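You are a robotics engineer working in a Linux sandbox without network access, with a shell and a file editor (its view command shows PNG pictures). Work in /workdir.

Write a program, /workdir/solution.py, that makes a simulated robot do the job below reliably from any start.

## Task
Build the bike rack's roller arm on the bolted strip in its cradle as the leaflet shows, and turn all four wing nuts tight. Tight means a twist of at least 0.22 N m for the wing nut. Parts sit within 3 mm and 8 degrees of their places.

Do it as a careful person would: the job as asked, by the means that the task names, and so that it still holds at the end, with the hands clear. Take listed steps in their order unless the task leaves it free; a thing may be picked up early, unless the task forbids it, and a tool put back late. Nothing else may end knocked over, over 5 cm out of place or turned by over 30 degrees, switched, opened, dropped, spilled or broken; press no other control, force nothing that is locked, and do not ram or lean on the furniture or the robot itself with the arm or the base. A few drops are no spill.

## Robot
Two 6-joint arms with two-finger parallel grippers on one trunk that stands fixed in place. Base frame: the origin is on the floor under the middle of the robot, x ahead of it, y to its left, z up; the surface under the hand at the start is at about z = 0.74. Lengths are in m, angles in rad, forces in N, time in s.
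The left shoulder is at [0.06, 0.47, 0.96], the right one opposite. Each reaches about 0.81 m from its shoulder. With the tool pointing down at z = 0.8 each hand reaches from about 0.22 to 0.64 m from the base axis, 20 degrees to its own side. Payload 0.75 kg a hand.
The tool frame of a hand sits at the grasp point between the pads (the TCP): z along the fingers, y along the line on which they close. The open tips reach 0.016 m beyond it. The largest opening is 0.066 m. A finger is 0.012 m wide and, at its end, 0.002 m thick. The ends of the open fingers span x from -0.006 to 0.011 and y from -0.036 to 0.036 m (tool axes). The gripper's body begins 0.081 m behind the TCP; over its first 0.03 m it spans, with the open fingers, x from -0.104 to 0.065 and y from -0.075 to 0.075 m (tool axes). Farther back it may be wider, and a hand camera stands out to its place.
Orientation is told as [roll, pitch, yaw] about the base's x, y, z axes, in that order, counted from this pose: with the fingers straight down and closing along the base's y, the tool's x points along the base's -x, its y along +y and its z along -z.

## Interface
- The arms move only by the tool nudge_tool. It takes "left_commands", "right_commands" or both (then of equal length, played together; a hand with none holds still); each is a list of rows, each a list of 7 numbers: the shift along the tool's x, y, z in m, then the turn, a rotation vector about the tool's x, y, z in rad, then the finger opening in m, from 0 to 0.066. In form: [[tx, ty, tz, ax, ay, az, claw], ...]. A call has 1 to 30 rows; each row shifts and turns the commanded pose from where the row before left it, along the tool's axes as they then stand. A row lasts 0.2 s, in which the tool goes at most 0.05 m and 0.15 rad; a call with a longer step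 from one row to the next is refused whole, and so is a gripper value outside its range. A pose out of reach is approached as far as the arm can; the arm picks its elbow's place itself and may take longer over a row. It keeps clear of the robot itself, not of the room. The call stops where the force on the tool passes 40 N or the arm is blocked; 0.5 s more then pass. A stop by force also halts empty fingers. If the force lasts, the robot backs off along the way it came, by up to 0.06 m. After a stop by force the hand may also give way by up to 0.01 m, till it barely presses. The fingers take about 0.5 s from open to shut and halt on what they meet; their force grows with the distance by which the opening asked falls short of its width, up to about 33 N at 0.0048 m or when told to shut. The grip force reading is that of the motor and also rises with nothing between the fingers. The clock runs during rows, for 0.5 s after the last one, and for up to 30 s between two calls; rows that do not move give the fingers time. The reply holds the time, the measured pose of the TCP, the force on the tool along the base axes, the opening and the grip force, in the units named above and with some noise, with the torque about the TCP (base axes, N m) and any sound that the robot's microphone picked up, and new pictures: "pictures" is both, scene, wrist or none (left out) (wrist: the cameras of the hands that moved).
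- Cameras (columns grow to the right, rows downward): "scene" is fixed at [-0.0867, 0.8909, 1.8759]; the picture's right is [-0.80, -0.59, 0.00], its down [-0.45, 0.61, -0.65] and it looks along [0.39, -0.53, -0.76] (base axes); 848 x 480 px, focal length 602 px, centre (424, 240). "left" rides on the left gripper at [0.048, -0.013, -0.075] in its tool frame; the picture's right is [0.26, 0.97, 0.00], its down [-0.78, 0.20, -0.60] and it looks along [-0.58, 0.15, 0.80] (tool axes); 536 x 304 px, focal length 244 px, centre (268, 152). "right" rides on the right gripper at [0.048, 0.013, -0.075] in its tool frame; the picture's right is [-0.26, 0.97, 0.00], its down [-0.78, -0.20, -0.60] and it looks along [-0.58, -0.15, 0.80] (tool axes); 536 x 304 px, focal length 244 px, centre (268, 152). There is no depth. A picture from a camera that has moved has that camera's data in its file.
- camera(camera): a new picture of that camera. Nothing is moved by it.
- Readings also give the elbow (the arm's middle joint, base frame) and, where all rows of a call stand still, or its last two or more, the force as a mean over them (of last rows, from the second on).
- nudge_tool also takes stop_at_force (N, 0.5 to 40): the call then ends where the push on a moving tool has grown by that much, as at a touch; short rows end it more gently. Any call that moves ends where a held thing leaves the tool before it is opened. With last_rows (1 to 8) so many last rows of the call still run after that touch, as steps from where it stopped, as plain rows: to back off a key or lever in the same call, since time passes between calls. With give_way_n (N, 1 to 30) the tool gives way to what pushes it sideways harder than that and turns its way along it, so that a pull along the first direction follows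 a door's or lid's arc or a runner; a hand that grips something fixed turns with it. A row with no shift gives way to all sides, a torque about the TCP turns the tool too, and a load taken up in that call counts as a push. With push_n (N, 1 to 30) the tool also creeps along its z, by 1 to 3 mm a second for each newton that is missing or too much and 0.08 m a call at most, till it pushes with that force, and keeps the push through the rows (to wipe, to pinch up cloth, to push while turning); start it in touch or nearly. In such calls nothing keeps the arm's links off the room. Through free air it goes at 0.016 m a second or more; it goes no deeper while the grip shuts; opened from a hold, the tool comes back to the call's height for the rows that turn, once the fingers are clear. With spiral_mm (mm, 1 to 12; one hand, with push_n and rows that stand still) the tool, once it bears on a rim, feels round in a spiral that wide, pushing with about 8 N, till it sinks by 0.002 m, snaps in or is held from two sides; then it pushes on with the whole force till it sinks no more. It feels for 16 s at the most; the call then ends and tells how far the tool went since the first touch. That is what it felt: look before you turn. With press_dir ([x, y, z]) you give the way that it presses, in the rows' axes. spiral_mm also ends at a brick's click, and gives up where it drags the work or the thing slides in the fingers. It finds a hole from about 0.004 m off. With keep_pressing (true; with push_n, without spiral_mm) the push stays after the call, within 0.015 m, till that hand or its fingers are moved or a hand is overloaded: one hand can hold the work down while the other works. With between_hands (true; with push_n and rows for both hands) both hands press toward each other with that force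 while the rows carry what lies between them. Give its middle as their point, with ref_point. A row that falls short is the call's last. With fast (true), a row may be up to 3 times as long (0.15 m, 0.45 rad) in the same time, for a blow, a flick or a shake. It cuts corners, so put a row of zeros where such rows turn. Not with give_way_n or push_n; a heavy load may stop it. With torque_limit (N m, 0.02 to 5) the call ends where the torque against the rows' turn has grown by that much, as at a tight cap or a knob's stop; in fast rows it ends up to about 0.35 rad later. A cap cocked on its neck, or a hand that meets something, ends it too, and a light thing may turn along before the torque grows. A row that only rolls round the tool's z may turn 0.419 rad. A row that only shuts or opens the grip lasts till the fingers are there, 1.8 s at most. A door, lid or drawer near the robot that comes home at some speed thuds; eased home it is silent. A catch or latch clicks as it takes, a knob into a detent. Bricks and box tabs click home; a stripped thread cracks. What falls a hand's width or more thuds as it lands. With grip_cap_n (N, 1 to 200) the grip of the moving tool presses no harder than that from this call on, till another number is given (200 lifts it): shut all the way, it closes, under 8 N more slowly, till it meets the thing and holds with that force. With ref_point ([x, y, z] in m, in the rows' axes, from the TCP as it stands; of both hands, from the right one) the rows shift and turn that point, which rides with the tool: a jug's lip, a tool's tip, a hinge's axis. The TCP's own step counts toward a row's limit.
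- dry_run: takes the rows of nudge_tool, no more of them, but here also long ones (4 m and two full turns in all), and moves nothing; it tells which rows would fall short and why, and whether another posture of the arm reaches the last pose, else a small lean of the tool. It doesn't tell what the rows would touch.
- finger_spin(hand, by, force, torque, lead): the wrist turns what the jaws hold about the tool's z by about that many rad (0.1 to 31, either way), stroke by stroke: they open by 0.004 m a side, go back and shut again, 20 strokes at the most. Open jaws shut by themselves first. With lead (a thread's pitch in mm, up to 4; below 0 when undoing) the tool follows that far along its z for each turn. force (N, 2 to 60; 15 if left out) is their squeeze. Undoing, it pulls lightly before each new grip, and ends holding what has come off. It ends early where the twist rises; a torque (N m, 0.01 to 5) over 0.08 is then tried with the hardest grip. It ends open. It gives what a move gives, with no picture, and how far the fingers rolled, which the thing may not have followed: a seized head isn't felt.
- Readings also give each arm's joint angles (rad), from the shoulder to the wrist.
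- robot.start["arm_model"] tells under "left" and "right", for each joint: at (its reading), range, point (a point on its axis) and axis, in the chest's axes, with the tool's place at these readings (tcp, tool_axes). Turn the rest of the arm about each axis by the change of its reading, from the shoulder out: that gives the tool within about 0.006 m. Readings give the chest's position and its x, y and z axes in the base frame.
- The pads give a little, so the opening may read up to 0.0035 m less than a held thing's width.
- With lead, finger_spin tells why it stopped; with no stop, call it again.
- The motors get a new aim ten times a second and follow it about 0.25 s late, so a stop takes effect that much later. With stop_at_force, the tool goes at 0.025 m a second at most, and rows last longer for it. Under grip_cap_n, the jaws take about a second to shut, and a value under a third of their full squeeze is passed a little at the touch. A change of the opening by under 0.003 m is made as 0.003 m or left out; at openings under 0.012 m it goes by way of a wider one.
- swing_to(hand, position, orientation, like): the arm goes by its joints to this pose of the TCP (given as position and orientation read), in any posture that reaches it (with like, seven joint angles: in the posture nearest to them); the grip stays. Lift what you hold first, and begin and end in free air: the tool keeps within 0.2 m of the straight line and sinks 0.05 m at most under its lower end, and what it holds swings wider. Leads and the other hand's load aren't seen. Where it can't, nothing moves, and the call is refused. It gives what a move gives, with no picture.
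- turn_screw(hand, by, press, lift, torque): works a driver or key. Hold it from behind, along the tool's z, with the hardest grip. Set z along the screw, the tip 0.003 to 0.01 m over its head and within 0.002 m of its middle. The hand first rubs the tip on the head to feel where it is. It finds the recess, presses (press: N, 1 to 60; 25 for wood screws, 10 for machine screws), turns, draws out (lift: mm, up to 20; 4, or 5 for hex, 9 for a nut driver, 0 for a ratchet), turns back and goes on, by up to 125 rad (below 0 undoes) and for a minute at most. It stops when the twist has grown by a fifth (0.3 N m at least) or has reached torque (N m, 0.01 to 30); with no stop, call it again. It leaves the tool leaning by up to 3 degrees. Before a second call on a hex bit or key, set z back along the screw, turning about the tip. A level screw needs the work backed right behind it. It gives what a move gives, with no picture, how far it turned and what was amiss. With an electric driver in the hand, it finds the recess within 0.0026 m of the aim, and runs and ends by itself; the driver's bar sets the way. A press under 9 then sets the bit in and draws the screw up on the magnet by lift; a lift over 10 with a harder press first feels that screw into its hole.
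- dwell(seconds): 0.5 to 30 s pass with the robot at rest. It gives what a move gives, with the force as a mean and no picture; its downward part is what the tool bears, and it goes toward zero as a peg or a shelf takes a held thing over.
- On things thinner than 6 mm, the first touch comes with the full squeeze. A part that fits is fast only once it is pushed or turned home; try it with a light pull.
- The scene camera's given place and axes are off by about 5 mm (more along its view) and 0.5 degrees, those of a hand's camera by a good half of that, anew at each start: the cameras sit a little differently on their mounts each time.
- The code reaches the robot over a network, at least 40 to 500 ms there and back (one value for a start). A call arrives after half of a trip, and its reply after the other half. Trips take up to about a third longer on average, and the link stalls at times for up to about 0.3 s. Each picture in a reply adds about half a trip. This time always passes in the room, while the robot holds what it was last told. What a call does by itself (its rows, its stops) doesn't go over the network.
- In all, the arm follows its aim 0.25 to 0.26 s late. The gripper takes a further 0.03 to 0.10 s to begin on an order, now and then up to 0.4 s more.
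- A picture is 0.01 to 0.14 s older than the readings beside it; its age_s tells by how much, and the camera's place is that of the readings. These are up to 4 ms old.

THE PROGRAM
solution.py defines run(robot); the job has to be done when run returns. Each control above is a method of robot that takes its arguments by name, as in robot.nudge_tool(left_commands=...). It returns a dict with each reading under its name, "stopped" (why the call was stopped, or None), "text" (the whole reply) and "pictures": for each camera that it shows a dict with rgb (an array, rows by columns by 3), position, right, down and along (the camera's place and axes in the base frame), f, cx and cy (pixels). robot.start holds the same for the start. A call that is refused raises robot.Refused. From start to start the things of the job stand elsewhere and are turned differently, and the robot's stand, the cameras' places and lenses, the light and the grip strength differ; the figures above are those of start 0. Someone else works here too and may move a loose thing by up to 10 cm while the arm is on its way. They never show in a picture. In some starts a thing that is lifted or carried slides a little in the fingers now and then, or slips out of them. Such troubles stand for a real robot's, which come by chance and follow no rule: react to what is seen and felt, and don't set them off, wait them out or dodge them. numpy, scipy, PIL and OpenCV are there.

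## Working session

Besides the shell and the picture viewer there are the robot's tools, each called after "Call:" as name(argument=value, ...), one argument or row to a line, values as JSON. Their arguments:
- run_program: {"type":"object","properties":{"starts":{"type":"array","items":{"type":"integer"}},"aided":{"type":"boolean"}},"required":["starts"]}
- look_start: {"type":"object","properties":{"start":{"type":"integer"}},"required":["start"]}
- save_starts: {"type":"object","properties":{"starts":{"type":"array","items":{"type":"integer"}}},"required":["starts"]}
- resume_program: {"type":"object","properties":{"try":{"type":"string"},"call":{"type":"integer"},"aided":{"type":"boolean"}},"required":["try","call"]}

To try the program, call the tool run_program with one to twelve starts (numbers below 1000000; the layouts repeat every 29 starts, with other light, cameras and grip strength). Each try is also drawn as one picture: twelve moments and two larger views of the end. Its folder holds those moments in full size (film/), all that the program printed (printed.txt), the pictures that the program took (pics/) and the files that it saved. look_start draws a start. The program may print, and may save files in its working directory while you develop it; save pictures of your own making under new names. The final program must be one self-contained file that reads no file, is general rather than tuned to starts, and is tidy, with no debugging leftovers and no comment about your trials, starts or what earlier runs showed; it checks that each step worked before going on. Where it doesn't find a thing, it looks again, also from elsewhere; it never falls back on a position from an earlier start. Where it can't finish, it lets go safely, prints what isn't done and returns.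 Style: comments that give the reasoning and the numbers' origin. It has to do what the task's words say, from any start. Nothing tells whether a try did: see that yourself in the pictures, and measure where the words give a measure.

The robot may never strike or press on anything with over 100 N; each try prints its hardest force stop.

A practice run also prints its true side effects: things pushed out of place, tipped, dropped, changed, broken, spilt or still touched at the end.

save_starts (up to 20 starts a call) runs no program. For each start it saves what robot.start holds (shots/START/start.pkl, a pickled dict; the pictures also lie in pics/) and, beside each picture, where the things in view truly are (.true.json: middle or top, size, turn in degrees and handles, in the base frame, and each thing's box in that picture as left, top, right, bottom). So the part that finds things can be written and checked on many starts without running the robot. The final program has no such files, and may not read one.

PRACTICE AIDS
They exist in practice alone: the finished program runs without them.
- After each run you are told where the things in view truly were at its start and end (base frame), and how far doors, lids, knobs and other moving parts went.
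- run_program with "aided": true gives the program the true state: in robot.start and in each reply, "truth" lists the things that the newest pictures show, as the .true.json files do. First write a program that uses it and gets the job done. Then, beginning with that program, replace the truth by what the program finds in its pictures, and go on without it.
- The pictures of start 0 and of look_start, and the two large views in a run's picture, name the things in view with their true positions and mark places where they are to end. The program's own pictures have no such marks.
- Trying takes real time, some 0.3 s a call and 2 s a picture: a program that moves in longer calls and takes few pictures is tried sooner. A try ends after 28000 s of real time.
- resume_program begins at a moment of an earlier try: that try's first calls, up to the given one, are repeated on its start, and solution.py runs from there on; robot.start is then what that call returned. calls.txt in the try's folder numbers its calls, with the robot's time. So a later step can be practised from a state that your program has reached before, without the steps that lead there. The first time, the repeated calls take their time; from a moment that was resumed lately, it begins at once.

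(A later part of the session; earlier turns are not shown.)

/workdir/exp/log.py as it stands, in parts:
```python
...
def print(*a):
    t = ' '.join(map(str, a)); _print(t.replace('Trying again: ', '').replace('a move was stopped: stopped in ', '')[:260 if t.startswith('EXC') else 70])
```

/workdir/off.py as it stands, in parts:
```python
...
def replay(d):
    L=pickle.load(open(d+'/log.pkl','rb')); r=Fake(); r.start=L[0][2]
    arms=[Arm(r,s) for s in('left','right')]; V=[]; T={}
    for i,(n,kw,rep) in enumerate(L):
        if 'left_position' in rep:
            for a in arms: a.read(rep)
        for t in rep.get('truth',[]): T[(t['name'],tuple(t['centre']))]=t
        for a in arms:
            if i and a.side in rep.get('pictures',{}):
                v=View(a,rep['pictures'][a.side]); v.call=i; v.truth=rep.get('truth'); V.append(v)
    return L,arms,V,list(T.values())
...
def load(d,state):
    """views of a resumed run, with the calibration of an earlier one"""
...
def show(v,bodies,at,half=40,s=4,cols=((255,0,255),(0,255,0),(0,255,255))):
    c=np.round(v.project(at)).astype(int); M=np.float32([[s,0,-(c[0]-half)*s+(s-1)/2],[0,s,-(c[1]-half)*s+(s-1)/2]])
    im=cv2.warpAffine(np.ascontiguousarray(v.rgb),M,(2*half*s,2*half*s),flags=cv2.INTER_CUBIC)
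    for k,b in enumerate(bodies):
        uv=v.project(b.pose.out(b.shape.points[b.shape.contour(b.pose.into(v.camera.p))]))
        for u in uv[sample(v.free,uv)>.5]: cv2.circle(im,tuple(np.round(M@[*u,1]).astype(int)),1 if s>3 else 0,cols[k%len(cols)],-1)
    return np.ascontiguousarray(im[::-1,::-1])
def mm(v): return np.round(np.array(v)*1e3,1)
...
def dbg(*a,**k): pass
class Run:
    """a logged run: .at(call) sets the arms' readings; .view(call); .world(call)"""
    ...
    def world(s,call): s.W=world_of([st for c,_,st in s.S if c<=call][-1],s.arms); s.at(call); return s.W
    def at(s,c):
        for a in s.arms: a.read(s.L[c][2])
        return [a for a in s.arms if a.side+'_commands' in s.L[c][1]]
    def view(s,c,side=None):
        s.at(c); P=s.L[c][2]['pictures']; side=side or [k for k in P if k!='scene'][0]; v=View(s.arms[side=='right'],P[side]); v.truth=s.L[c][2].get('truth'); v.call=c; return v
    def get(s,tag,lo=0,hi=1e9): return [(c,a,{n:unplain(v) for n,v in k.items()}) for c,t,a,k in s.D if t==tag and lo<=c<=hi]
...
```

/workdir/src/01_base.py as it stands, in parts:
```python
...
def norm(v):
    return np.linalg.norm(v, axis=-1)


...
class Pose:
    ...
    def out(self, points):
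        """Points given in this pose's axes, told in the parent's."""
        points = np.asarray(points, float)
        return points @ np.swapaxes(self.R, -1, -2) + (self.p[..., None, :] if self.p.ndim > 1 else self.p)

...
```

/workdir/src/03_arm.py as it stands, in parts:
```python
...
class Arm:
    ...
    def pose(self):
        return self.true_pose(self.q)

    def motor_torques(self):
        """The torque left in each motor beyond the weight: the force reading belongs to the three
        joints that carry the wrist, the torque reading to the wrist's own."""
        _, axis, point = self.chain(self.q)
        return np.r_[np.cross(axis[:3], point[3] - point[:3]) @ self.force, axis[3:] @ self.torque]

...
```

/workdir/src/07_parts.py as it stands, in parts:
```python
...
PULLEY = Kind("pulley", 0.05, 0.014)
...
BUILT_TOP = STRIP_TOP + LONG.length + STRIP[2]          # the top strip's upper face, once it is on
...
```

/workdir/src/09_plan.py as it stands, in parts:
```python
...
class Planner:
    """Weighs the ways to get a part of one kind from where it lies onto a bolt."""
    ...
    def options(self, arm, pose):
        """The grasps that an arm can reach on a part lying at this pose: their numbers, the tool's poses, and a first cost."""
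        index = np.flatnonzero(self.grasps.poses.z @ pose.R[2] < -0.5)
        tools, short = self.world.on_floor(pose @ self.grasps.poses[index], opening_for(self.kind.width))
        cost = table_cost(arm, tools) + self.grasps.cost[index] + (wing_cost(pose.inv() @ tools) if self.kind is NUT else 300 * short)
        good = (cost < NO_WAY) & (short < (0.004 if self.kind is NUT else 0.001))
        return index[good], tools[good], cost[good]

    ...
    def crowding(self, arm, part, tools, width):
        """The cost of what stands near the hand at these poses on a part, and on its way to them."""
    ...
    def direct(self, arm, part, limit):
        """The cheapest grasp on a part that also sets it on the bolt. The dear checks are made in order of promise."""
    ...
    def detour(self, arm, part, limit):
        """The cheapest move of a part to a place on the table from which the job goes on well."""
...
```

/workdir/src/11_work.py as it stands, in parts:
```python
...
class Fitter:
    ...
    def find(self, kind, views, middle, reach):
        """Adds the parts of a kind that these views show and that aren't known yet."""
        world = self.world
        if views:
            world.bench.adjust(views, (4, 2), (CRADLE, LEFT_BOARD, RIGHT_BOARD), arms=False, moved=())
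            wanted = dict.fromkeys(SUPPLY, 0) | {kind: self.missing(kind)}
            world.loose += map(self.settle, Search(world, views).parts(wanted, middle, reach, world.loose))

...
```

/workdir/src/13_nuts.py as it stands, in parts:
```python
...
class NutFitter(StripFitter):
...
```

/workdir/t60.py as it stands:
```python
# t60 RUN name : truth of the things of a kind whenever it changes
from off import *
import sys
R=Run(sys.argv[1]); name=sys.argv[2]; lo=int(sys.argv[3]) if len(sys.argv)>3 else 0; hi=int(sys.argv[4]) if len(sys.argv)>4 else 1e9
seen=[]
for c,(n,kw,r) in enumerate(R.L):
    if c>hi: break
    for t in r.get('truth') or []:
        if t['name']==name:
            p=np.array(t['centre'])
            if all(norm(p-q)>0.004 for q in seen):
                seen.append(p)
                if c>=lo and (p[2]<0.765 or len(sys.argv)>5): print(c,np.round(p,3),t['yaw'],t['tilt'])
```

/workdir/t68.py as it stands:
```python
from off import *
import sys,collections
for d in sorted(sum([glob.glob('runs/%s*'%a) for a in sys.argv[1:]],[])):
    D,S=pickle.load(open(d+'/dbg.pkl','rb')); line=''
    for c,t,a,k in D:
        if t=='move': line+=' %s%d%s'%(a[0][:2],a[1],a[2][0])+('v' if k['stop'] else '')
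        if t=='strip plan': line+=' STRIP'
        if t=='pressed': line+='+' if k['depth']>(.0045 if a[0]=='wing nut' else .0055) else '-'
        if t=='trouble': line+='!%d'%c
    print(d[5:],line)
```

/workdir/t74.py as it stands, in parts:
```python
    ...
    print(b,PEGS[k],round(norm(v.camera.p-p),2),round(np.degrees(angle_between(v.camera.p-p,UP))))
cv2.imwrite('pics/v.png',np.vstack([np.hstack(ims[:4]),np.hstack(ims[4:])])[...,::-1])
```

Call:
run_program(
  starts=[12,13,14,15,16,18,19,20],
  aided=true,
)

```text
start 12: the program ran to its end; ended at 2919 s after 1599 calls; force stops 0; side effects: none; picture: runs/030_start12/film.png
truly, at the start (base frame, m): top strip middle [0.63, 0.092, 0.768], turned -89.0 degrees; rack roller middle [0.589, 0.436, 0.779], turned -93.0 degrees; nylon washer middle [0.449, 0.442, 0.759], turned -93.0 degrees; nylon washer middle [0.452, 0.508, 0.759], turned -93.0 degrees; short spacer middle [0.419, 0.306, 0.754], turned -169.0 degrees; rack roller middle [0.588, -0.208, 0.758], turned 165.0 degrees; nylon washer middle [0.46, -0.277, 0.759], turned -90.0 degrees; nylon washer middle [0.46, -0.343, 0.759], turned -90.0 degrees; short spacer middle [0.517, -0.258, 0.763], turned 153.0 degrees; rope pulley middle [0.53, -0.343, 0.764], turned -90.0 degrees; long spacer middle [0.532, 0.504, 0.784], turned 55.0 degrees; wing nut middle [0.454, 0.548, 0.748], turned 22.0 degrees; wing nut middle [0.622, 0.507, 0.757], turned 29.0 degrees; wing nut middle [0.346, -0.247, 0.748], turned 41.0 degrees; wing nut middle [0.645, -0.329, 0.748], turned -26.0 degrees; bolted strip middle [0.52, 0.08, 0.823], turned -90.0 degrees
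truly, at the end (base frame, m): top strip middle [0.517, 0.077, 0.861], turned -90.0 degrees; rack roller middle [0.515, 0.318, 0.818], turned -92.0 degrees; rack roller middle [0.518, -0.163, 0.818], turned -117.0 degrees; rope pulley middle [0.517, 0.008, 0.818], turned -81.0 degrees; long spacer middle [0.517, 0.077, 0.818], turned 142.0 degrees; wing nut middle [0.516, 0.078, 0.88], turned 46.0 degrees; wing nut middle [0.517, -0.164, 0.88], turned -89.0 degrees; wing nut middle [0.515, 0.319, 0.88], turned -123.0 degrees; wing nut middle [0.516, 0.008, 0.88], turned 119.0 degrees; left peg board middle [0.486, 0.472, 0.751], turned -93.0 degrees; right peg board middle [0.496, -0.31, 0.752], turned -90.0 degrees
row 1 (right hand): the held thing left the tool; the commanded pose i
the wing nut has slipped out of the right hand.
the wing nut is not to be seen on its bolt.
The roller arm is built and its four wing nuts are tight.

start 13: the program ran to its end; ended at 2717 s after 1644 calls; force stops 0; side effects: none; picture: runs/030_start13/film.png
truly, at the start (base frame, m): top strip middle [0.529, -0.189, 0.768], turned -91.0 degrees; rack roller middle [0.407, 0.168, 0.779], turned -104.0 degrees; nylon washer middle [0.36, 0.187, 0.759], turned -90.0 degrees; nylon washer middle [0.36, 0.253, 0.759], turned -90.0 degrees; short spacer middle [0.314, 0.109, 0.754], turned -24.0 degrees; rack roller middle [0.512, -0.618, 0.779], turned -62.0 degrees; nylon washer middle [0.36, -0.527, 0.759], turned -90.0 degrees; nylon washer middle [0.36, -0.593, 0.759], turned -90.0 degrees; short spacer middle [0.525, -0.513, 0.763], turned -108.0 degrees; rope pulley middle [0.424, -0.632, 0.754], turned 163.0 degrees; long spacer middle [0.584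, 0.268, 0.758], turned -92.0 degrees; wing nut middle [0.246, 0.254, 0.748], turned -1.0 degrees; wing nut middle [0.307, 0.296, 0.748], turned 174.0 degrees; wing nut middle [0.447, -0.499, 0.757], turned 128.0 degrees; wing nut middle [0.249, -0.612, 0.748], turned 37.0 degrees; bolted strip middle [0.42, -0.17, 0.823], turned -90.0 degrees
truly, at the end (base frame, m): top strip middle [0.42, -0.17, 0.861], turned -90.0 degrees; rack roller middle [0.42, 0.072, 0.818], turned -95.0 degrees; short spacer middle [0.419, -0.24, 0.839], turned -21.0 degrees; rack roller middle [0.419, -0.412, 0.818], turned -61.0 degrees; short spacer middle [0.419, -0.241, 0.797], turned -91.0 degrees; rope pulley middle [0.419, -0.24, 0.818], turned -46.0 degrees; long spacer middle [0.42, -0.17, 0.818], turned -15.0 degrees; wing nut middle [0.42, 0.071, 0.88], turned 72.0 degrees; wing nut middle [0.42, -0.412, 0.879], turned -18.0 degrees; wing nut middle [0.42, -0.17, 0.88], turned -121.0 degrees; right peg board middle [0.391, -0.56, 0.752], turned -90.0 degrees; left peg board middle [0.395, 0.22, 0.751], turned -90.0 degrees; bolted strip middle [0.42, -0.17, 0.823], turned -90.0 degrees
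row 1 (left hand): the held thing left the tool; the commanded pose is
the fingers closed to 0.0301 m on a wing nut.
The roller arm is built and its four wing nuts are tight.

start 14: the program ran to its end; ended at 2638 s after 1541 calls; force stops 0; side effects: none; picture: runs/030_start14/film.png
truly, at the start (base frame, m): top strip middle [0.574, 0.024, 0.768], turned -93.0 degrees; rack roller middle [0.378, 0.247, 0.77], turned 20.0 degrees; nylon washer middle [0.41, 0.337, 0.759], turned -90.0 degrees; nylon washer middle [0.41, 0.403, 0.759], turned -90.0 degrees; short spacer middle [0.48, 0.337, 0.763], turned -90.0 degrees; rack roller middle [0.579, -0.474, 0.779], turned -156.0 degrees; nylon washer middle [0.442, -0.386, 0.759], turned -88.0 degrees; nylon washer middle [0.444, -0.452, 0.759], turned -88.0 degrees; short spacer middle [0.492, -0.429, 0.763], turned -9.0 degrees; rope pulley middle [0.581, -0.39, 0.763], turned 11.0 degrees; long spacer middle [0.639, 0.336, 0.758], turned 87.0 degrees; wing nut middle [0.293, 0.342, 0.748], turned 151.0 degrees; wing nut middle [0.342, 0.429, 0.757], turned -134.0 degrees; wing nut middle [0.367, -0.344, 0.751], turned -16.0 degrees; wing nut middle [0.4, -0.476, 0.757], turned -161.0 degrees; bolted strip middle [0.47, -0.02, 0.823], turned -90.0 degrees
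truly, at the end (base frame, m): top strip middle [0.469, -0.018, 0.861], turned -90.0 degrees; rack roller middle [0.47, 0.224, 0.818], turned 24.0 degrees; short spacer middle [0.47, -0.088, 0.839], turned -62.0 degrees; rack roller middle [0.468, -0.26, 0.818], turned -159.0 degrees; short spacer middle [0.469, -0.09, 0.797], turned -166.0 degrees; rope pulley middle [0.47, -0.089, 0.818], turned -173.0 degrees; long spacer middle [0.469, -0.02, 0.818], turned -113.0 degrees; wing nut middle [0.469, -0.089, 0.88], turned 30.0 degrees; wing nut middle [0.468, -0.26, 0.879], turned 146.0 degrees; wing nut middle [0.471, 0.223, 0.88], turned -148.0 degrees; wing nut middle [0.47, -0.019, 0.88], turned 107.0 degrees; left peg board middle [0.441, 0.369, 0.751], turned -89.0 degrees; right peg board middle [0.479, -0.418, 0.752], turned -88.0 degrees
row 3 (right hand): the held thing left the tool; the commanded pose i
row 1 (left hand): the held thing left the tool; the commanded pose is
row 1 (left hand): the held thing left the tool; the commanded pose is
row 1 (left hand): the held thing left the tool; the commanded pose is
The roller arm is built and its four wing nuts are tight.

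start 15: the program ran to its end; ended at 2378 s after 1458 calls; force stops 0; side effects: none; picture: runs/030_start15/film.png
truly, at the start (base frame, m): top strip middle [0.62, -0.071, 0.768], turned -90.0 degrees; rack roller middle [0.532, 0.272, 0.779], turned 167.0 degrees; short spacer middle [0.406, 0.184, 0.754], turned -117.0 degrees; rack roller middle [0.616, -0.51, 0.779], turned -152.0 degrees; nylon washer middle [0.46, -0.424, 0.759], turned -93.0 degrees; nylon washer middle [0.457, -0.49, 0.759], turned -93.0 degrees; short spacer middle [0.53, -0.427, 0.763], turned -93.0 degrees; rope pulley middle [0.527, -0.493, 0.764], turned -93.0 degrees; long spacer middle [0.559, 0.355, 0.784], turned -15.0 degrees; wing nut middle [0.355, 0.293, 0.757], turned -72.0 degrees; wing nut middle [0.36, 0.365, 0.757], turned -178.0 degrees; wing nut middle [0.617, -0.407, 0.757], turned -115.0 degrees; wing nut middle [0.359, -0.453, 0.757], turned 151.0 degrees; bolted strip middle [0.52, -0.07, 0.823], turned -90.0 degrees; arm cradle middle [0.52, -0.07, 0.76], turned -90.0 degrees; left peg board middle [0.495, 0.304, 0.751], turned -89.0 degrees
truly, at the end (base frame, m): top strip middle [0.52, -0.07, 0.861], turned -90.0 degrees; short spacer middle [0.52, -0.14, 0.839], turned 166.0 degrees; rack roller middle [0.52, -0.311, 0.818], turned -153.0 degrees; short spacer middle [0.52, -0.14, 0.797], turned 58.0 degrees; rope pulley middle [0.519, -0.14, 0.818], turned -2.0 degrees; long spacer middle [0.52, -0.071, 0.818], turned 0.0 degrees; wing nut middle [0.52, -0.07, 0.88], turned -148.0 degrees; wing nut middle [0.521, 0.171, 0.88], turned 86.0 degrees; wing nut middle [0.52, -0.14, 0.88], turned 93.0 degrees; wing nut middle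 [0.519, -0.312, 0.879], turned -67.0 degrees; right peg board middle [0.492, -0.459, 0.752], turned -93.0 degrees; left peg board middle [0.495, 0.304, 0.751], turned -89.0 degrees
the washer does not sit in the fingers as it should.
The roller arm is built and its four wing nuts are tight.

start 16: the program ran to its end; ended at 2559 s after 1505 calls; force stops 0; side effects: none; picture: runs/030_start16/film.png
truly, at the start (base frame, m): top strip middle [0.571, 0.096, 0.768], turned -88.0 degrees; rack roller middle [0.546, 0.441, 0.779], turned -91.0 degrees; nylon washer middle [0.406, 0.444, 0.759], turned -91.0 degrees; nylon washer middle [0.407, 0.51, 0.759], turned -91.0 degrees; short spacer middle [0.494, 0.406, 0.761], turned -92.0 degrees; rack roller middle [0.294, -0.375, 0.77], turned 148.0 degrees; nylon washer middle [0.42, -0.281, 0.759], turned -90.0 degrees; nylon washer middle [0.42, -0.347, 0.759], turned -90.0 degrees; short spacer middle [0.467, -0.321, 0.763], turned -87.0 degrees; rope pulley middle [0.551, -0.389, 0.753], turned 56.0 degrees; long spacer middle [0.502, 0.501, 0.784], turned -151.0 degrees; wing nut middle [0.336, 0.445, 0.76], turned 179.0 degrees; wing nut middle [0.311, -0.26, 0.748], turned 62.0 degrees; wing nut middle [0.367, -0.393, 0.748], turned 123.0 degrees; bolted strip middle [0.47, 0.08, 0.823], turned -90.0 degrees; arm cradle middle [0.47, 0.08, 0.76], turned -90.0 degrees
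truly, at the end (base frame, m): top strip middle [0.469, 0.081, 0.861], turned -90.0 degrees; rack roller middle [0.47, 0.323, 0.818], turned -86.0 degrees; short spacer middle [0.47, 0.011, 0.797], turned 27.0 degrees; rack roller middle [0.47, -0.16, 0.818], turned 150.0 degrees; rope pulley middle [0.47, 0.011, 0.818], turned 172.0 degrees; long spacer middle [0.469, 0.081, 0.818], turned 67.0 degrees; wing nut middle [0.47, 0.323, 0.88], turned -129.0 degrees; wing nut middle [0.469, -0.16, 0.88], turned 90.0 degrees; left peg board middle [0.441, 0.477, 0.751], turned -92.0 degrees; right peg board middle [0.458, -0.318, 0.752], turned -89.0 degrees
the fingers closed to 0.0265 m on a wing nut.
row 7 (right hand): the held thing left the tool; the commanded pose i
The roller arm is built and its four wing nuts are tight.

start 18: the program ran to its end; ended at 2950 s after 1568 calls; force stops 0; side effects: none; picture: runs/030_start18/film.png
truly, at the start (base frame, m): top strip middle [0.622, 0.168, 0.768], turned -92.0 degrees; rack roller middle [0.397, 0.474, 0.779], turned -174.0 degrees; nylon washer middle [0.448, 0.49, 0.759], turned -90.0 degrees; nylon washer middle [0.449, 0.556, 0.759], turned -90.0 degrees; short spacer middle [0.392, 0.344, 0.754], turned -83.0 degrees; rack roller middle [0.609, -0.286, 0.779], turned 117.0 degrees; nylon washer middle [0.46, -0.227, 0.759], turned -90.0 degrees; nylon washer middle [0.46, -0.293, 0.759], turned -90.0 degrees; short spacer middle [0.517, -0.198, 0.763], turned 66.0 degrees; rope pulley middle [0.529, -0.332, 0.754], turned -73.0 degrees; long spacer middle [0.591, 0.635, 0.758], turned -173.0 degrees; wing nut middle [0.504, 0.511, 0.757], turned -12.0 degrees; wing nut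 middle [0.409, 0.597, 0.748], turned 108.0 degrees; wing nut middle [0.374, -0.208, 0.757], turned -157.0 degrees; wing nut middle [0.374, -0.334, 0.748], turned 71.0 degrees; left peg board middle [0.484, 0.522, 0.751], turned -90.0 degrees
truly, at the end (base frame, m): top strip middle [0.52, 0.131, 0.861], turned -90.0 degrees; rack roller middle [0.519, 0.37, 0.818], turned -179.0 degrees; short spacer middle [0.52, 0.059, 0.797], turned 67.0 degrees; rack roller middle [0.519, -0.112, 0.818], turned 119.0 degrees; short spacer middle [0.52, 0.06, 0.839], turned 44.0 degrees; rope pulley middle [0.52, 0.059, 0.818], turned 44.0 degrees; long spacer middle [0.52, 0.129, 0.818], turned -154.0 degrees; wing nut middle [0.519, -0.112, 0.88], turned -23.0 degrees; wing nut middle [0.519, 0.06, 0.88], turned 65.0 degrees; wing nut middle [0.52, 0.371, 0.88], turned -102.0 degrees; wing nut middle [0.519, 0.13, 0.88], turned 101.0 degrees; left peg board middle [0.484, 0.522, 0.751], turned -90.0 degrees; plywood spacer middle [0.148, -0.83, 0.902], turned 92.0 degrees; plywood spacer middle [0.149, -0.853, 0.931], turned 92.0 degrees
the fingers closed to 0.0319 m on a wing nut.
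The roller arm is built and its four wing nuts are tight.

start 19: the program ran to its end; ended at 2817 s after 1559 calls; force stops 0; side effects: none; picture: runs/030_start19/film.png
truly, at the start (base frame, m): top strip middle [0.625, 0.139, 0.768], turned -90.0 degrees; rack roller middle [0.581, 0.411, 0.757], turned -10.0 degrees; nylon washer middle [0.46, 0.487, 0.759], turned -90.0 degrees; nylon washer middle [0.46, 0.553, 0.759], turned -90.0 degrees; short spacer middle [0.535, 0.458, 0.763], turned 71.0 degrees; rack roller middle [0.609, -0.249, 0.779], turned -6.0 degrees; nylon washer middle [0.46, -0.227, 0.759], turned -90.0 degrees; short spacer middle [0.509, -0.224, 0.763], turned -22.0 degrees; rope pulley middle [0.559, -0.338, 0.753], turned 101.0 degrees; long spacer middle [0.628, 0.546, 0.784], turned 108.0 degrees; wing nut middle [0.361, 0.523, 0.757], turned -37.0 degrees; wing nut middle [0.531, 0.526, 0.757], turned -139.0 degrees; wing nut middle [0.366, -0.246, 0.757], turned -133.0 degrees; wing nut middle [0.345, -0.328, 0.748], turned 1.0 degrees; bolted strip middle [0.52, 0.13, 0.823], turned -90.0 degrees; arm cradle middle [0.52, 0.13, 0.76], turned -90.0 degrees
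truly, at the end (base frame, m): top strip middle [0.521, 0.126, 0.861], turned -90.0 degrees; rack roller middle [0.522, 0.368, 0.818], turned -114.0 degrees; short spacer middle [0.52, 0.055, 0.797], turned 157.0 degrees; rack roller middle [0.52, -0.116, 0.818], turned -8.0 degrees; short spacer middle [0.52, 0.056, 0.839], turned -85.0 degrees; rope pulley middle [0.52, 0.055, 0.818], turned -139.0 degrees; long spacer middle [0.52, 0.126, 0.818], turned 61.0 degrees; wing nut middle [0.522, 0.366, 0.88], turned 112.0 degrees; wing nut middle [0.52, 0.125, 0.88], turned -30.0 degrees; wing nut middle [0.519, -0.117, 0.879], turned -81.0 degrees; wing nut middle [0.52, 0.055, 0.88], turned 91.0 degrees; left peg board middle [0.495, 0.52, 0.751], turned -90.0 degrees; plywood spacer middle [0.149, -0.853, 0.931], turned 92.0 degrees
The roller arm is built and its four wing nuts are tight.

start 20: the program ran to its end; ended at 837 s after 634 calls; force stops 0; side effects: none; picture: runs/030_start20/film.png
truly, at the start (base frame, m): top strip middle [0.573, 0.129, 0.768], turned -92.0 degrees; rack roller middle [0.388, 0.418, 0.77], turned 95.0 degrees; nylon washer middle [0.41, 0.487, 0.759], turned -90.0 degrees; nylon washer middle [0.41, 0.553, 0.759], turned -90.0 degrees; short spacer middle [0.343, 0.338, 0.754], turned 87.0 degrees; rack roller middle [0.574, -0.276, 0.779], turned -80.0 degrees; nylon washer middle [0.41, -0.227, 0.759], turned -90.0 degrees; nylon washer middle [0.41, -0.293, 0.759], turned -90.0 degrees; short spacer middle [0.486, -0.187, 0.76], turned -91.0 degrees; rope pulley middle [0.569, -0.192, 0.755], turned 48.0 degrees; long spacer middle [0.468, 0.534, 0.784], turned 83.0 degrees; wing nut middle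 [0.335, 0.528, 0.757], turned 5.0 degrees; wing nut middle [0.292, 0.526, 0.748], turned -88.0 degrees; wing nut middle [0.317, -0.251, 0.757], turned 42.0 degrees; wing nut middle [0.473, -0.314, 0.757], turned -75.0 degrees; bolted strip middle [0.47, 0.13, 0.823], turned -90.0 degrees
truly, at the end (base frame, m): top strip middle [0.573, 0.129, 0.768], turned -92.0 degrees; rack roller middle [0.471, 0.371, 0.818], turned 96.0 degrees; nylon washer middle [0.41, 0.553, 0.759], turned -90.0 degrees; nylon washer middle [0.409, -0.227, 0.759], turned -90.0 degrees; long spacer middle [0.468, 0.534, 0.784], turned 83.0 degrees; wing nut middle [0.333, 0.527, 0.757], turned 5.0 degrees; wing nut middle [0.292, 0.526, 0.748], turned -88.0 degrees; wing nut middle [0.314, -0.253, 0.757], turned 42.0 degrees; wing nut middle [0.471, -0.313, 0.757], turned -74.0 degrees; left peg board middle [0.445, 0.52, 0.751], turned -90.0 degrees; right peg board middle [0.444, -0.26, 0.752], turned -90.0 degrees
Giving up: no pulley could be brought onto bolt 3. Not done: pulley on
```

```bash
cd /workdir; python3 t68.py 030; python3 d.py 030_start20 all 225 300 | cut -c1-200 | grep -v arrived | head -30; python3 t60.py 030_start20 "rope pulley"
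```

```text
030_start12  wa0l+ wa3r+ sh2l-+ ro0l+ ro3r+ pu2r+ wa0l-+ wa3r-+ sh2r+ lo1l+ STRIP+ wi0rv wi0l-+ wi3lv wi3r-+ wi1lv wi1lv wi1l+ wi2rv wi2rv wi2rv wi2rv!1253 wi2rv wi2r!1285 wi2rv wi2r+!1582
030_start13  wa0l+ wa3r+ sh2r+ ro0l+ ro3r+ pu2r+ wa0l+ wa3r+ sh2r+ lo1l-+ STRIP+ wi0lv wi0l+ wi3rv wi3rv wi3rv wi3r+ wi1rv wi1lv wi1rv wi1lv!1025 wi1rv wi1r+ wi2rv wi2rv wi2rv wi2rv!1356 wi2rv wi2rv wi2rv wi2r+
030_start14  wa0l+ wa3r+ sh2r-+ ro0l+ ro3r+ pu2r+ wa0l+ wa3r+ sh2l+ lo1l+ STRIP+ wi0rv wi0l-+ wi3lv wi3r--+ wi1rv!972 wi1rv wi1r+ wi2lv wi2lv!1231 wi2l wi2lv!1264 wi2lv wi2lv!1292 wi2lv wi2l+
030_start15  wa0l+ wa3r-!127 wa3r+ sh2r+ ro0l+ ro3r+ pu2r+ wa0l+ wa3r+ sh2lv sh2r+ lo1l+ STRIP+ wi0l wi0l+ wi3rv wi3r+ wi1lv wi1lv wi1r+ wi2rv wi2rv wi2r+
030_start16  wa0l+ wa3r+ sh2l+ ro0l+ ro3r+ pu2r+ wa0l+ wa3r+ sh2r+ lo1l+ STRIP+ wi0l+ wi3rv!634 wi3rv wi3rv wi3r+ wi1lv wi1rv wi1r-!982 wi1rv wi1l+ wi2lv wi2lv wi2lv wi2l+
030_start18  wa0l+ wa3r+ sh2l+ ro0l+ ro3r+ pu2r+ wa0l-+ wa3r-+ sh2r+ lo1l+ STRIP+ wi0rv wi0l+ wi3lv wi3r+ wi1rv wi1rv wi1rv!937 wi1lv wi1rv wi1rv wi1l+ wi2lv wi2lv wi2l+
030_start19  wa0l+ wa3r+ sh2l+ ro0l+ ro3r+ pu2r-+ wa0l+ wa3r+ sh2r+ lo1l+ STRIP+ wi0l wi0lv wi0l+ wi3r wi3r-+ wi1lv wi1l wi1l+ wi2rv wi2l---+
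030_start20  wa0l+ wa3r+ sh2l+ ro0l+ ro3r+ pu2r
226 held roller share=0.70 count=79 now=[-0.2 -0.1 -0.9][0 1 -0]
226 bolt 3 score=0.79 share=0.74 count=160 now=[-0.1 -0.1 -0.1][0 -0 -0]
226 glimpse spread=0.00
229 held roller share=0.74 count=83 now=[-0.5 -0.2 0.6][-1 0 -0]
229 second share=0.68 off=[-0.2 -0.0 -0.2]
230 before off=[0.4 -1.2 36.4]
232 held roller share=0.73 count=83 now=[0.1 -0.0 -0.0][-0 -0 -0]
232 pressed roller depth=[11.5] off=[-0.5 0.1 21.5] tilt=0.00
238 lowered off=[-0.5]
243 seat roller share=0.69 count=95 now=[-0.7 0.4 -0.4][0 -0 -0]
243 move pulley 2 right cost=0.25 at=[0.578 -0.185 0.754]t19 stop=None tool=[0.576 -0.192 0.763]t160
250 recognise pulley scores=0.00 -0.03 shares=0.03 0.03 now=[4.3 4.6 0.2][1 -1 1] [3.2 5.7 0.2][1 -36 -112]
0 [ 0.569 -0.192  0.755] 48.0 19
249 [ 0.617 -0.146  0.747] 34.0 0
```

```bash
cd /workdir && python3 d.py 030_start20 all 250 640 | grep -v arrived | cut -c1-150 | head -20; cat > t75.py <<'EOF'
from off import *
R=Run('030_start20'); W=R.world(250); W.loose=[p for p in W.loose if p.kind is not PULLEY]
calls=[i for i in range(251,275) if R.L[i][2].get('pictures')][:4]; print(calls)
V=[R.view(i) for i in calls]; F=NutFitter(W); F.find(PULLEY,V,np.array([.578,-.185,.754]),(.15,.15))
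P=[p for p in W.loose if p.kind is PULLEY]; print([(p.pose.p,p.score,p.pose.z) for p in P])
if P:
    pl=Planner(W,PULLEY,2)
    for a in W.arms:
        i,t,c=pl.options(a,P[0].pose); cr=pl.crowding(a,P[0],t,PULLEY.width) if len(i) else c; print(a.side,len(i),(cr<9).sum(), pl.direct(a,P[0],99).cost, pl.detour(a,P[0],99).cost)
cv2.imwrite('pics/v.png',np.hstack([show(v,P+[W.top_strip,W.cradle],np.array([.625,-.14,.75]),half=90,s=2) for v in V[:3]])[...,::-1])
EOF
python3 t75.py
```

```text
250 recognise pulley scores=0.00 -0.03 shares=0.03 0.03 now=[4.3 4.6 0.2][1 -1 1] [3.2 5.7 0.2][1 -36 -112]
[253, 256, 259, 262]
[(array([ 0.626 , -0.1384,  0.7464]), np.float64(0.8419142582975353), array([0., 0., 1.]))]
left 0 0 99 99
right 118 0 99 99
```

View /workdir/pics/v.png

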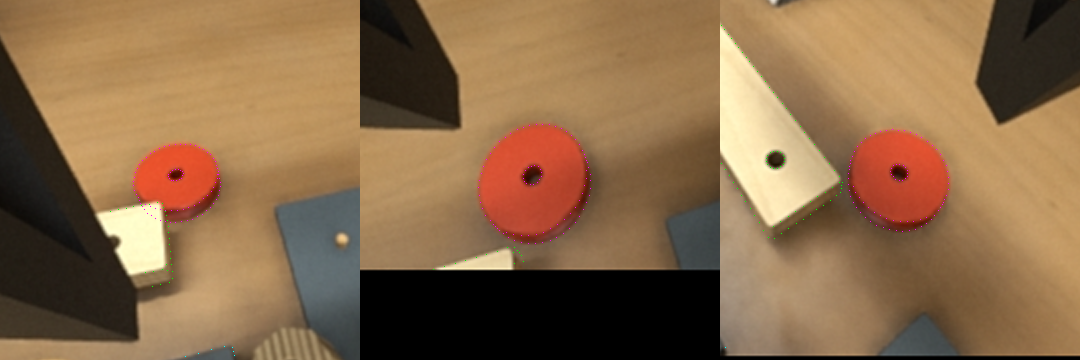

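```bash
cd /workdir && cat > t76.py <<'EOF'
# pulls: per pull, torque sequence and spin
from off import *
import sys
for d in sorted(sum([glob.glob('runs/%s*'%a) for a in sys.argv[1:]],[])):
    D,S=pickle.load(open(d+'/dbg.pkl','rb')); out=[]; cur=[]; strokes=0; h=None
    for c,t,a,k in D+[(0,'end',0,0)]:
        if t=='pull': cur.append((k['spin']/100,k['torque']))
        elif cur:
            out.append('%d:%.2f/%.2f h%.1f'%(strokes,cur[-1][1],cur[-1][0]-cur[0][0],h*1e3)); cur=[]; strokes=0
        if t=='stroke': strokes+=1
        if t=='nut' and k['score']>.5: h=k['height']
    print(d[9:],' | '.join(out))
EOF
python3 t76.py 030
```

```text
start12 13:0.62/0.02 h2.3 | 13:0.60/0.25 h0.7 | 13:0.57/0.34 h2.3 | 14:0.57/0.28 h4.4 | 1:0.67/0.10 h2.6 | 1:0.66/0.06 h0.9 | 4:0.67/0.11 h3.6
start13 12:0.67/0.02 h-0.9 | 13:0.56/1.60 h-0.1 | 13:0.57/0.39 h-0.9 | 13:0.66/0.16 h0.3 | 1:0.71/0.04 h-0.9 | 1:0.62/0.07 h-0.6 | 1:0.67/0.10 h-0.4
start14 13:1.08/-0.02 h-3.0 | 13:0.62/1.56 h0.6 | 12:0.58/0.44 h1.4 | 13:0.69/0.29 h0.9 | 1:0.59/0.08 h0.9 | 1:0.67/0.05 h-0.6 | 1:0.61/0.05 h-2.4
start15 12:0.06/1.23 h-1.0 | 1:0.58/0.04 h-1.9 | 13:0.56/0.63 h0.4 | 13:0.59/0.38 h0.5 | 12:0.33/0.20 h0.0 | 1:0.62/0.17 h-1.5 | 1:0.71/0.73 h-0.5 | 1:0.57/0.09 h-1.1 | 1:0.56/0.06 h-1.0
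start16 13:0.59/0.09 h1.3 | 12:0.44/1.83 h1.5 | 1:0.72/0.16 h-1.0 | 13:0.59/0.37 h0.8 | 12:0.04/1.26 h1.6 | 1:0.56/0.11 h0.6 | 1:0.57/0.07 h1.5 | 1:0.56/0.04 h-0.6 | 1:0.63/0.04 h1.3
start18 13:1.08/-0.02 h1.1 | 12:0.56/1.88 h0.3 | 12:0.60/0.25 h-0.5 | 12:0.56/0.27 h-0.6 | 1:0.06/3.24 h-0.6 | 1:0.57/0.04 h-0.1 | 1:0.89/0.02 h-0.3 | 1:0.69/0.03 h0.8
start19 12:0.71/0.29 h-5.8 | 13:0.50/0.34 h0.3 | 1:0.55/0.11 h0.1 | 11:0.09/1.98 h-2.3 | 1:0.16/0.77 h-2.0 | 1:0.05/3.47 h-4.6 | 1:0.02/3.50 h-5.9 | 1:0.60/0.24 h-3.7 | 7:0.07/1.67 h0.1 | 1:0.07/1.69 h0.1 | 4:0.63/0.23 h-2.5 | 1:0.03/2.60 h-2.9 | 1:0.63/0.03 h1.2 | 1:0.59/0.07 h0.1 | 1:0.56/0.10 h-2.4
start20 
```

```bash
cd /workdir && cat > t77.py <<'EOF'
# t77 RUN : per stroke from the first hold-up on: true yaw change of the nut, stroke angle, pull angle, torque
from off import *
import sys
R=Run(sys.argv[1]); 
def nut(c,p):
    T=[t for t in R.L[c][2].get('truth') or [] if t['name']=='wing nut' and t['centre'][2]>.87]
    return min(T,key=lambda t:norm((t['centre']-p)[:2]))
def top(c):
    T=[t for t in R.L[c][2].get('truth') or [] if t['name']=='top strip']
    return T[0] if T else None
for c,a,k in R.get('stroke'):
    if not k['stopped']: continue
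    R.world(c); arm=R.at(c)[0]; p=arm.pose.p; P=[]
    for c2,t,_,k2 in R.D:
        if c2>=c and t=='pull' and (c2==c or P and c2==P[-1][0]+1): P.append((c2,k2))
    idx=R.get('nut',0,c)[-1][1][0]; e=P[-1][0] if P else c
    y=[nut(x,p)['yaw'] for x in (c-1,c,e,e+2)]
    print(c,'bolt',idx,'stroke %.2f'%(k['spin'][1]-k['spin'][0]),'pull %.2f T%.2f'%((P[-1][1]['spin']-P[0][1]['spin'])/100,P[-1][1]['torque']) if P else '','yaw',y,'z',nut(e,p)['centre'][2],'tipz %.1f'%(1e3*(arm.pose.out([0,0,.016])[2]-BUILT_TOP)),'Fz',arm.force[2],'seq',[round(x[1]['torque'],2) for x in P][-5:])
EOF
python3 t77.py 030_start18 | sed 's/np.float64//g'; python3 t77.py 030_start19| sed 's/np.float64//g'; python3 -c "
from off import *
R=Run('030_start18'); print([t for t in R.L[1500][2]['truth'] if t['name'] in('wing nut','top strip')][:2])"
```

```text
663 bolt 0 stroke 3.48 pull -0.02 T1.08 yaw [-74.0, -102.0, -102.0, -102.0] z 0.879 tipz 3.6 Fz 0.4 seq [(0.12), (1.08)]
850 bolt 3 stroke 1.12 pull 1.88 T0.56 yaw [100.0, 80.0, -23.0, -23.0] z 0.88 tipz 1.0 Fz 1.8 seq [(0.47), (0.49), (0.45), (0.49), (0.56)]
1164 bolt 1 stroke 3.12 pull 0.25 T0.60 yaw [-110.0, -115.0, -123.0, -123.0] z 0.88 tipz 1.4 Fz 6.9 seq [(0.46), (0.49), (0.53), (0.54), (0.6)]
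1451 bolt 2 stroke 2.93 pull 0.27 T0.56 yaw [159.0, 78.0, 65.0, 65.0] z 0.88 tipz 12.1 Fz -0.4 seq [(0.45), (0.47), (0.51), (0.54), (0.56)]
1471 bolt 1 stroke 1.42 pull 3.24 T0.06 yaw [-123.0, -155.0, 100.0, 100.0] z 0.881 tipz -1.6 Fz 3.5 seq [(0.04), (-0.01), (0.01), (0.06), (0.06)]
1531 bolt 1 stroke 0.78 pull 0.04 T0.57 yaw [100.0, 100.0, 100.0, 100.0] z 0.88 tipz -0.8 Fz 1.8 seq [(0.07), (0.57)]
1546 bolt 3 stroke 0.76 pull 0.02 T0.89 yaw [-23.0, -23.0, -23.0, -23.0] z 0.88 tipz 0.8 Fz 1.5 seq [(-0.01), (0.89)]
1560 bolt 0 stroke 0.79 pull 0.03 T0.69 yaw [-102.0, -102.0, -102.0, -102.0] z 0.88 tipz 3.2 Fz 0.7 seq [(0.06), (0.69)]
659 bolt 0 stroke 2.58 pull 0.29 T0.71 yaw [-173.0, 124.0, 112.0, 112.0] z 0.88 tipz -1.8 Fz -1.1 seq [(0.33), (0.35), (0.38), (0.5), (0.71)]
856 bolt 3 stroke 3.68 pull 0.34 T0.50 yaw [-20.0, -62.0, -78.0, -78.0] z 0.88 tipz 1.8 Fz 2.3 seq [(0.39), (0.48), (0.53), (0.46), (0.5)]
875 bolt 3 stroke 0.87 pull 0.11 T0.55 yaw [-78.0, -78.0, -83.0, -83.0] z 0.879 tipz 1.4 Fz 0.7 seq [(0.08), (0.48), (0.52), (0.5), (0.55)]
1060 bolt 1 stroke 2.01 pull 1.98 T0.09 yaw [-14.0, -48.0, -161.0, -162.0] z 0.881 tipz 0.9 Fz -1.7 seq [(0.07), (0.03), (0.08), (0.07), (0.09)]
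1091 bolt 1 stroke 3.13 pull 0.77 T0.16 yaw [74.0, 63.0, 26.0, 26.0] z 0.88 tipz 0.9 Fz -2.1 seq [(0.09), (0.13), (0.14), (0.18), (0.16)]
1109 bolt 1 stroke 0.53 pull 3.47 T0.05 yaw [26.0, 26.0, 22.0, 21.0] z 0.88 tipz 1.0 Fz -2.1 seq [(0.05), (0.0), (0.14), (0.02), (0.05)]
1156 bolt 1 stroke 0.54 pull 3.50 T0.02 yaw [21.0, 21.0, -21.0, -21.0] z 0.881 tipz 1.4 Fz -3.1 seq [(0.03), (0.06), (0.04), (0.02), (0.02)]
1209 bolt 1 stroke 0.78 pull 0.24 T0.60 yaw [-21.0, -21.0, -31.0, -31.0] z 0.88 tipz 1.2 Fz -3.4 seq [(0.43), (0.27), (0.3), (0.36), (0.6)]
1373 bolt 2 stroke 2.44 pull 1.67 T0.07 yaw [-8.0, -72.0, -164.0, -166.0] z 0.884 tipz 3.4 Fz 1.1 seq [(0.04), (0.07), (0.06), (0.06), (0.07)]
1400 bolt 2 stroke 2.24 pull 1.69 T0.07 yaw [161.0, 113.0, 19.0, 18.0] z 0.883 tipz 3.7 Fz 6.0 seq [(0.06), (0.03), (0.07), (0.02), (0.07)]
1462 bolt 2 stroke 2.44 pull 0.23 T0.63 yaw [155.0, 101.0, 91.0, 91.0] z 0.88 tipz 3.8 Fz 2.2 seq [(0.37), (0.37), (0.32), (0.41), (0.63)]
1479 bolt 1 stroke 0.81 pull 2.60 T0.03 yaw [-11.0, -10.0, -30.0, -29.0] z 0.881 tipz 0.8 Fz -2.3 seq [(0.01), (0.04), (0.05), (0.02), (0.03)]
1520 bolt 1 stroke 0.82 pull 0.03 T0.63 yaw [-29.0, -29.0, -30.0, -30.0] z 0.88 tipz 7.4 Fz 0.6 seq [(0.07), (0.63)]
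1535 bolt 3 stroke 0.85 pull 0.07 T0.59 yaw [-80.0, -80.0, -81.0, -81.0] z 0.88 tipz 6.5 Fz 1.1 seq [(0.06), (0.45), (0.59)]
1550 bolt 0 stroke 0.78 pull 0.10 T0.56 yaw [112.0, 112.0, 112.0, 112.0] z 0.88 tipz 2.3 Fz 1.1 seq [(0.02), (0.27), (0.56)]
[{'name': 'top strip', 'centre': [0.523, 0.13, 0.862], 'size': [0.533, 0.038, 0.015], 'yaw': -90.0, 'tilt': 2, 'foot_top_z': [0.853, 0.87]}, {'name': 'wing nut', 'centre': [0.523, -0.112, 0.88], 'size': [0.039, 0.016, 0.022], 'yaw': -23.0, 'tilt': 2, 'foot_top_z': [0.869, 0.892]}]
```

```bash
cd /workdir && cat t66.py; python3 t66.py 030_start19 1040 1215 | cut -c1-200; python3 d.py 030_start19 nut,astride 1095 1160 | cut -c1-160
```

```text
# strokes: offsets of the fork from the nut
from off import *
import sys
R=Run(sys.argv[1]); lo,hi=int(sys.argv[2]),int(sys.argv[3])
def tru(c,p):
    for cc in range(c,c+1):
        T=[t for t in R.L[cc][2].get('truth',[]) if t['name']=='wing nut' and norm((t['centre']-p)[:2])<.03]; S=[t for t in R.L[cc][2].get('truth',[]) if t['name']=='bolted strip']
        return (T[0]['yaw'],T[0]['tilt'],mm(T[0]['centre']-p).astype(int).tolist()) if T else None
for c,a,k in R.get('astride',lo,hi):
    R.world(c); n=R.get('nut',0,c)[-1]; nut=n[2]['now']; arm=R.at(c)[0]; e=R.get('stroke',c)[0][0]
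    def off(cc):
        R.at(cc); t=arm.pose; mid=nut.out(NUT_FOOT)+.013*UP; d=t.p+((mid-t.p)@t.z)*t.z-mid
        tip=t.p+.016*t.z
        return '%s tip%.0f F%s'%(mm(d).round().astype(int),(tip[2]-nut.out(NUT_FOOT)[2])*1e3,arm.force.round().astype(int))
    print(c,'b%d'%n[1][0],arm.side[0],'ln%.0f'%np.degrees(lean_of(arm.pose)),off(c),tru(c,nut.p),'->',off(e),tru(e,nut.p))
1046 b1 l ln1 [ 0 -1  0] tip5 F[ 2 -1  3] (-155.0, 0, [0, 0, 3]) -> [-1  0  0] tip2 F[-8  6 -1] (24.0, 0, [-1, 0, 2])
1057 b1 l ln1 [0 1 0] tip5 F[ 2 -2  2] (23.0, 0, [0, 0, 3]) -> [0 3 0] tip3 F[-8  6 -2] (-48.0, 0, [0, 0, 3])
1087 b1 l ln1 [0 0 0] tip6 F[-1  0  3] (-162.0, 0, [0, 0, 2]) -> [0 1 0] tip3 F[-8  6 -2] (63.0, 1, [-2, 0, 2])
1107 b1 l ln1 [0 0 0] tip7 F[ 1 -1  3] (26.0, 0, [0, 0, 4]) -> [-5 -4  0] tip6 F[-7  5 -2] (26.0, 0, [0, 0, 4])
1154 b1 l ln1 [0 0 0] tip7 F[-6  6  3] (21.0, 0, [0, 1, 5]) -> [-2 -2  0] tip7 F[-10   8  -3] (21.0, 0, [0, 1, 5])
1207 b1 l ln1 [-2 -2  0] tip1 F[ 3 -1  5] (-21.0, 0, [-1, 0, 0]) -> [-1 -1  0] tip1 F[-10   7  -3] (-21.0, 0, [-1, 0, 0])
1103 nut 1 1 share=0.68 score=0.89 now=[-0.1 0.1 0.0][0 1 1] height=[-2.5]
1105 nut 1 2 share=0.50 score=0.69 now=[-0.6 -0.4 -2.1][1 1 0] height=[-4.6]
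1107 astride off=[0.1 -0.2 -0.8] spin=-1.08
1150 nut 1 1 share=0.58 score=0.77 now=[0.4 -5.0 0.1][1 1 6] height=[-4.5]
1152 nut 1 2 share=0.48 score=0.65 now=[-0.3 -0.4 -1.4][2 2 0] height=[-5.9]
1154 astride off=[-0.4 -0.2 -0.8] spin=-1.02
```

```bash
cd /workdir && cat > t78.py <<'EOF'
from off import *
import sys
R=Run(sys.argv[1]); lo,hi=int(sys.argv[2]),int(sys.argv[3]); R.world(lo); out=[]
for c in range(lo,hi+1,int(sys.argv[4]) if len(sys.argv)>4 else 1):
    a=R.at(c)[0]; t=a.pose; T=min([x for x in R.L[c][2]['truth'] if x['name']=='wing nut'],key=lambda x:norm(x['centre']-t.p))
    print(c,'spin %.2f'%a.q[5],'T %.2f'%-a.motor_torques()[5],'w %.1f'%(a.width*1e3),'tip',mm(t.out([0,0,.016])),'F',a.force.round().astype(int),T['centre'],T['yaw'],T['tilt'])
EOF
python3 t78.py 030_start19 1107 1146 3
```

```text
1107 spin -1.08 T 0.02 w 26.6 tip [519.2 130.8 871.2] F [ 1 -1  3] [0.52, 0.131, 0.88] 26.0 0
1110 spin -0.44 T 0.08 w 20.9 tip [513.8 127.4 870. ] F [-4  2  1] [0.52, 0.131, 0.88] 26.0 0
1113 spin -0.19 T 0.04 w 21.2 tip [514.7 128.9 869.9] F [1 1 3] [0.521, 0.131, 0.88] 26.0 1
1116 spin 0.05 T 0.14 w 22.3 tip [515.  130.8 870.8] F [-15  10   0] [0.523, 0.131, 0.88] 25.0 2
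1119 spin 0.22 T 0.25 w 22.7 tip [516.5 132.4 871.1] F [-2  2  4] [0.525, 0.131, 0.88] 22.0 3
1122 spin 0.49 T 0.01 w 20.5 tip [519.2 135.7 872.4] F [-4  4  1] [0.528, 0.13, 0.881] 22.0 4
1125 spin 0.79 T 0.08 w 19.8 tip [521.3 140.3 872.4] F [-12  10  -3] [0.528, 0.13, 0.881] 22.0 4
1128 spin 1.06 T 0.09 w 19.4 tip [525.3 144.6 872.8] F [2 2 3] [0.529, 0.13, 0.881] 22.0 5
1131 spin 1.37 T 0.04 w 21.2 tip [525.5 145.1 873.1] F [ 7 -1  6] [0.529, 0.13, 0.881] 22.0 5
1134 spin 1.67 T 0.04 w 21.6 tip [526.2 148.1 873.3] F [-11  11  -2] [0.528, 0.13, 0.881] 22.0 4
1137 spin 1.96 T 0.05 w 20.9 tip [528.3 150.2 873.8] F [-2  6  3] [0.526, 0.13, 0.881] 22.0 4
1140 spin 2.24 T 0.04 w 20.5 tip [531.  153.3 873.9] F [7 2 5] [0.525, 0.13, 0.881] 22.0 3
1143 spin 2.53 T 0.05 w 20.9 tip [531.8 155.4 874.2] F [-6 10  1] [0.521, 0.129, 0.88] 21.0 1
1146 spin 2.83 T 0.02 w 21.2 tip [535.3 157.  875. ] F [-9 12 -1] [0.519, 0.129, 0.88] 22.0 1
```

```bash
cd /workdir && python3 t78.py 030_start18 662 666; python3 - <<'EOF'
from off import *
R=Run('030_start18')
for c in (663,664): print(R.L[c][2]['text'][:420].replace('\n',' | '), len(R.L[c][1]['left_commands']), R.L[c][1]['left_commands'][0])
EOF
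```

```text
662 spin 1.86 T 0.09 w 21.3 tip [520.2 376.  872.5] F [-1  1  0] [0.519, 0.372, 0.879] -74.0 0
663 spin 2.37 T 0.12 w 21.7 tip [520.9 377.5 872.6] F [ 7 -1  0] [0.519, 0.372, 0.879] -102.0 0
664 spin 2.34 T 1.08 w 19.4 tip [520.8 376.4 872.8] F [-3 -2 -5] [0.519, 0.372, 0.879] -102.0 0
665 spin 1.87 T -0.04 w 27.4 tip [520.5 377.9 872.4] F [4 0 0] [0.519, 0.372, 0.879] -102.0 0
666 spin 1.87 T -0.00 w 27.4 tip [519.1 378.  896.2] F [ 1  0 -5] [0.519, 0.372, 0.879] -102.0 0
time_s: 1221.9 | left_position: [0.518, 0.3753, 0.8894] | left_orientation: [-0.016, -0.013, -2.571] | left_force: [6.6, -0.9, 0.4] | left_wrist_torque: [-0.04, 0.26, 0.12] | left_width: 0.0217 | left_grasp_force: 5.1 | left_joint angles: [0.206, 0.483, 0.0, 1.459, -0.003, 1.218, -2.365] | left_elbow: [0.248, 0.431, 1.1981] | right_position: [0.2421, -0.4557, 1.0488] | right_orientation: [-0.038, 0.019, -0.025] | right_force: [-0.1, 0.2,  20 [0.0, 0.0, 0.0, 0.0, 0.0, 0.04950443063610373, 0.021]
time_s: 1223.4 | left_position: [0.5179, 0.3743, 0.8896] | left_orientation: [-0.014, -0.014, -2.547] | left_force: [-3.4, -1.7, -5.0] | left_mean force: [-3.01, -1.51, -3.8] | left_wrist_torque: [0.05, -0.44, 1.08] | left_width: 0.0194 | left_grasp_force: 25.9 | left_joint angles: [0.206, 0.483, 0.0, 1.459, -0.002, 1.22, -2.34] | left_elbow: [0.248, 0.431, 1.1981] | right_position: [0.2421, -0.4557, 1.0488] | right_orientation: [-0.038,  3 [0.0, 0.0, 0.0, 0.0, 0.0, 0.08874736521816841, 0.021]
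```

```bash
cd /workdir && cat > t79.py <<'EOF'
# things that jumped while no hand was within 8 cm of them
from off import *
import sys
for d in sorted(sum([glob.glob('runs/%s*'%a) for a in sys.argv[1:]],[])):
    L=pickle.load(open(d+'/log.pkl','rb')); D,_=pickle.load(open(d+'/dbg.pkl','rb')); known=[]; out=[]
    for c,(n,kw,r) in enumerate(L):
        if 'left_position' not in r: continue
        hands=np.array([r['left_position'],r['right_position']])
        for k in known: k['touched']|=norm(hands-k['p']).min()<.035
        for t in r.get('truth') or []:
            p=np.array(t['centre']); same=[k for k in known if k['name']==t['name']]
            m=min(same,key=lambda k:norm(k['p']-p),default=None)
            if m and norm(m['p']-p)<.025: m['p']=p; continue
            if m and not m['touched'] and norm(m['p']-p)<.11 and c>45 and p[2]<.8 and norm(hands-p).min()>.03:
                if not any(x['name']==t['name'] and norm(x['centre']-m['p'])<.01 for x in r['truth']):
                    out.append((c,t['name'],m['p'].tolist(),p.tolist(),[(a[0],cc) for cc,tg,a,k in D if tg=='move' and cc<=c][-1:])); m['p']=p; continue
            known.append(dict(name=t['name'],p=p,touched=norm(hands-p).min()<.035))
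    print(d[5:],out)
EOF
python3 t79.py 026 028 029 030 | cut -c1-330
```

```text
026_start10 [(439, 'top strip', [0.623, 0.07, 0.796], [0.628, 0.068, 0.768], [('long spacer', 352)]), (457, 'arm cradle', [0.52, 0.03, 0.76], [0.546, 0.029, 0.76], [('long spacer', 352)]), (482, 'top strip', [0.629, 0.068, 0.768], [0.624, 0.015, 0.769], [('long spacer', 352)])]
026_start11 [(950, 'wing nut', [-1.045, 0.852, 0.012], [-1.031, 0.818, 0.011], [('wing nut', 943)])]
026_start3 [(399, 'top strip', [0.63, 0.063, 0.769], [0.63, 0.037, 0.77], [('long spacer', 351)])]
026_start4 []
026_start6 []
026_start7 [(180, 'rack roller', [0.386, 0.339, 0.77], [0.378, 0.278, 0.77], [('roller', 176)])]
026_start8 []
026_start9 []
028_start10 []
028_start3 []
028_start4 []
028_start7 []
029_start10 [(93, 'short spacer', [0.414, 0.244, 0.754], [0.354, 0.29, 0.754], [('wing nut', 91)])]
029_start3 []
029_start4 []
029_start7 []
030_start12 []
030_start13 []
030_start14 []
030_start15 []
030_start16 []
030_start18 [(427, 'top strip', [0.622, 0.168, 0.769], [0.617, 0.112, 0.77], [('long spacer', 379)])]
030_start19 []
030_start20 [(249, 'rope pulley', [0.569, -0.19, 0.754], [0.617, -0.146, 0.747], [('pulley', 243)])]
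```

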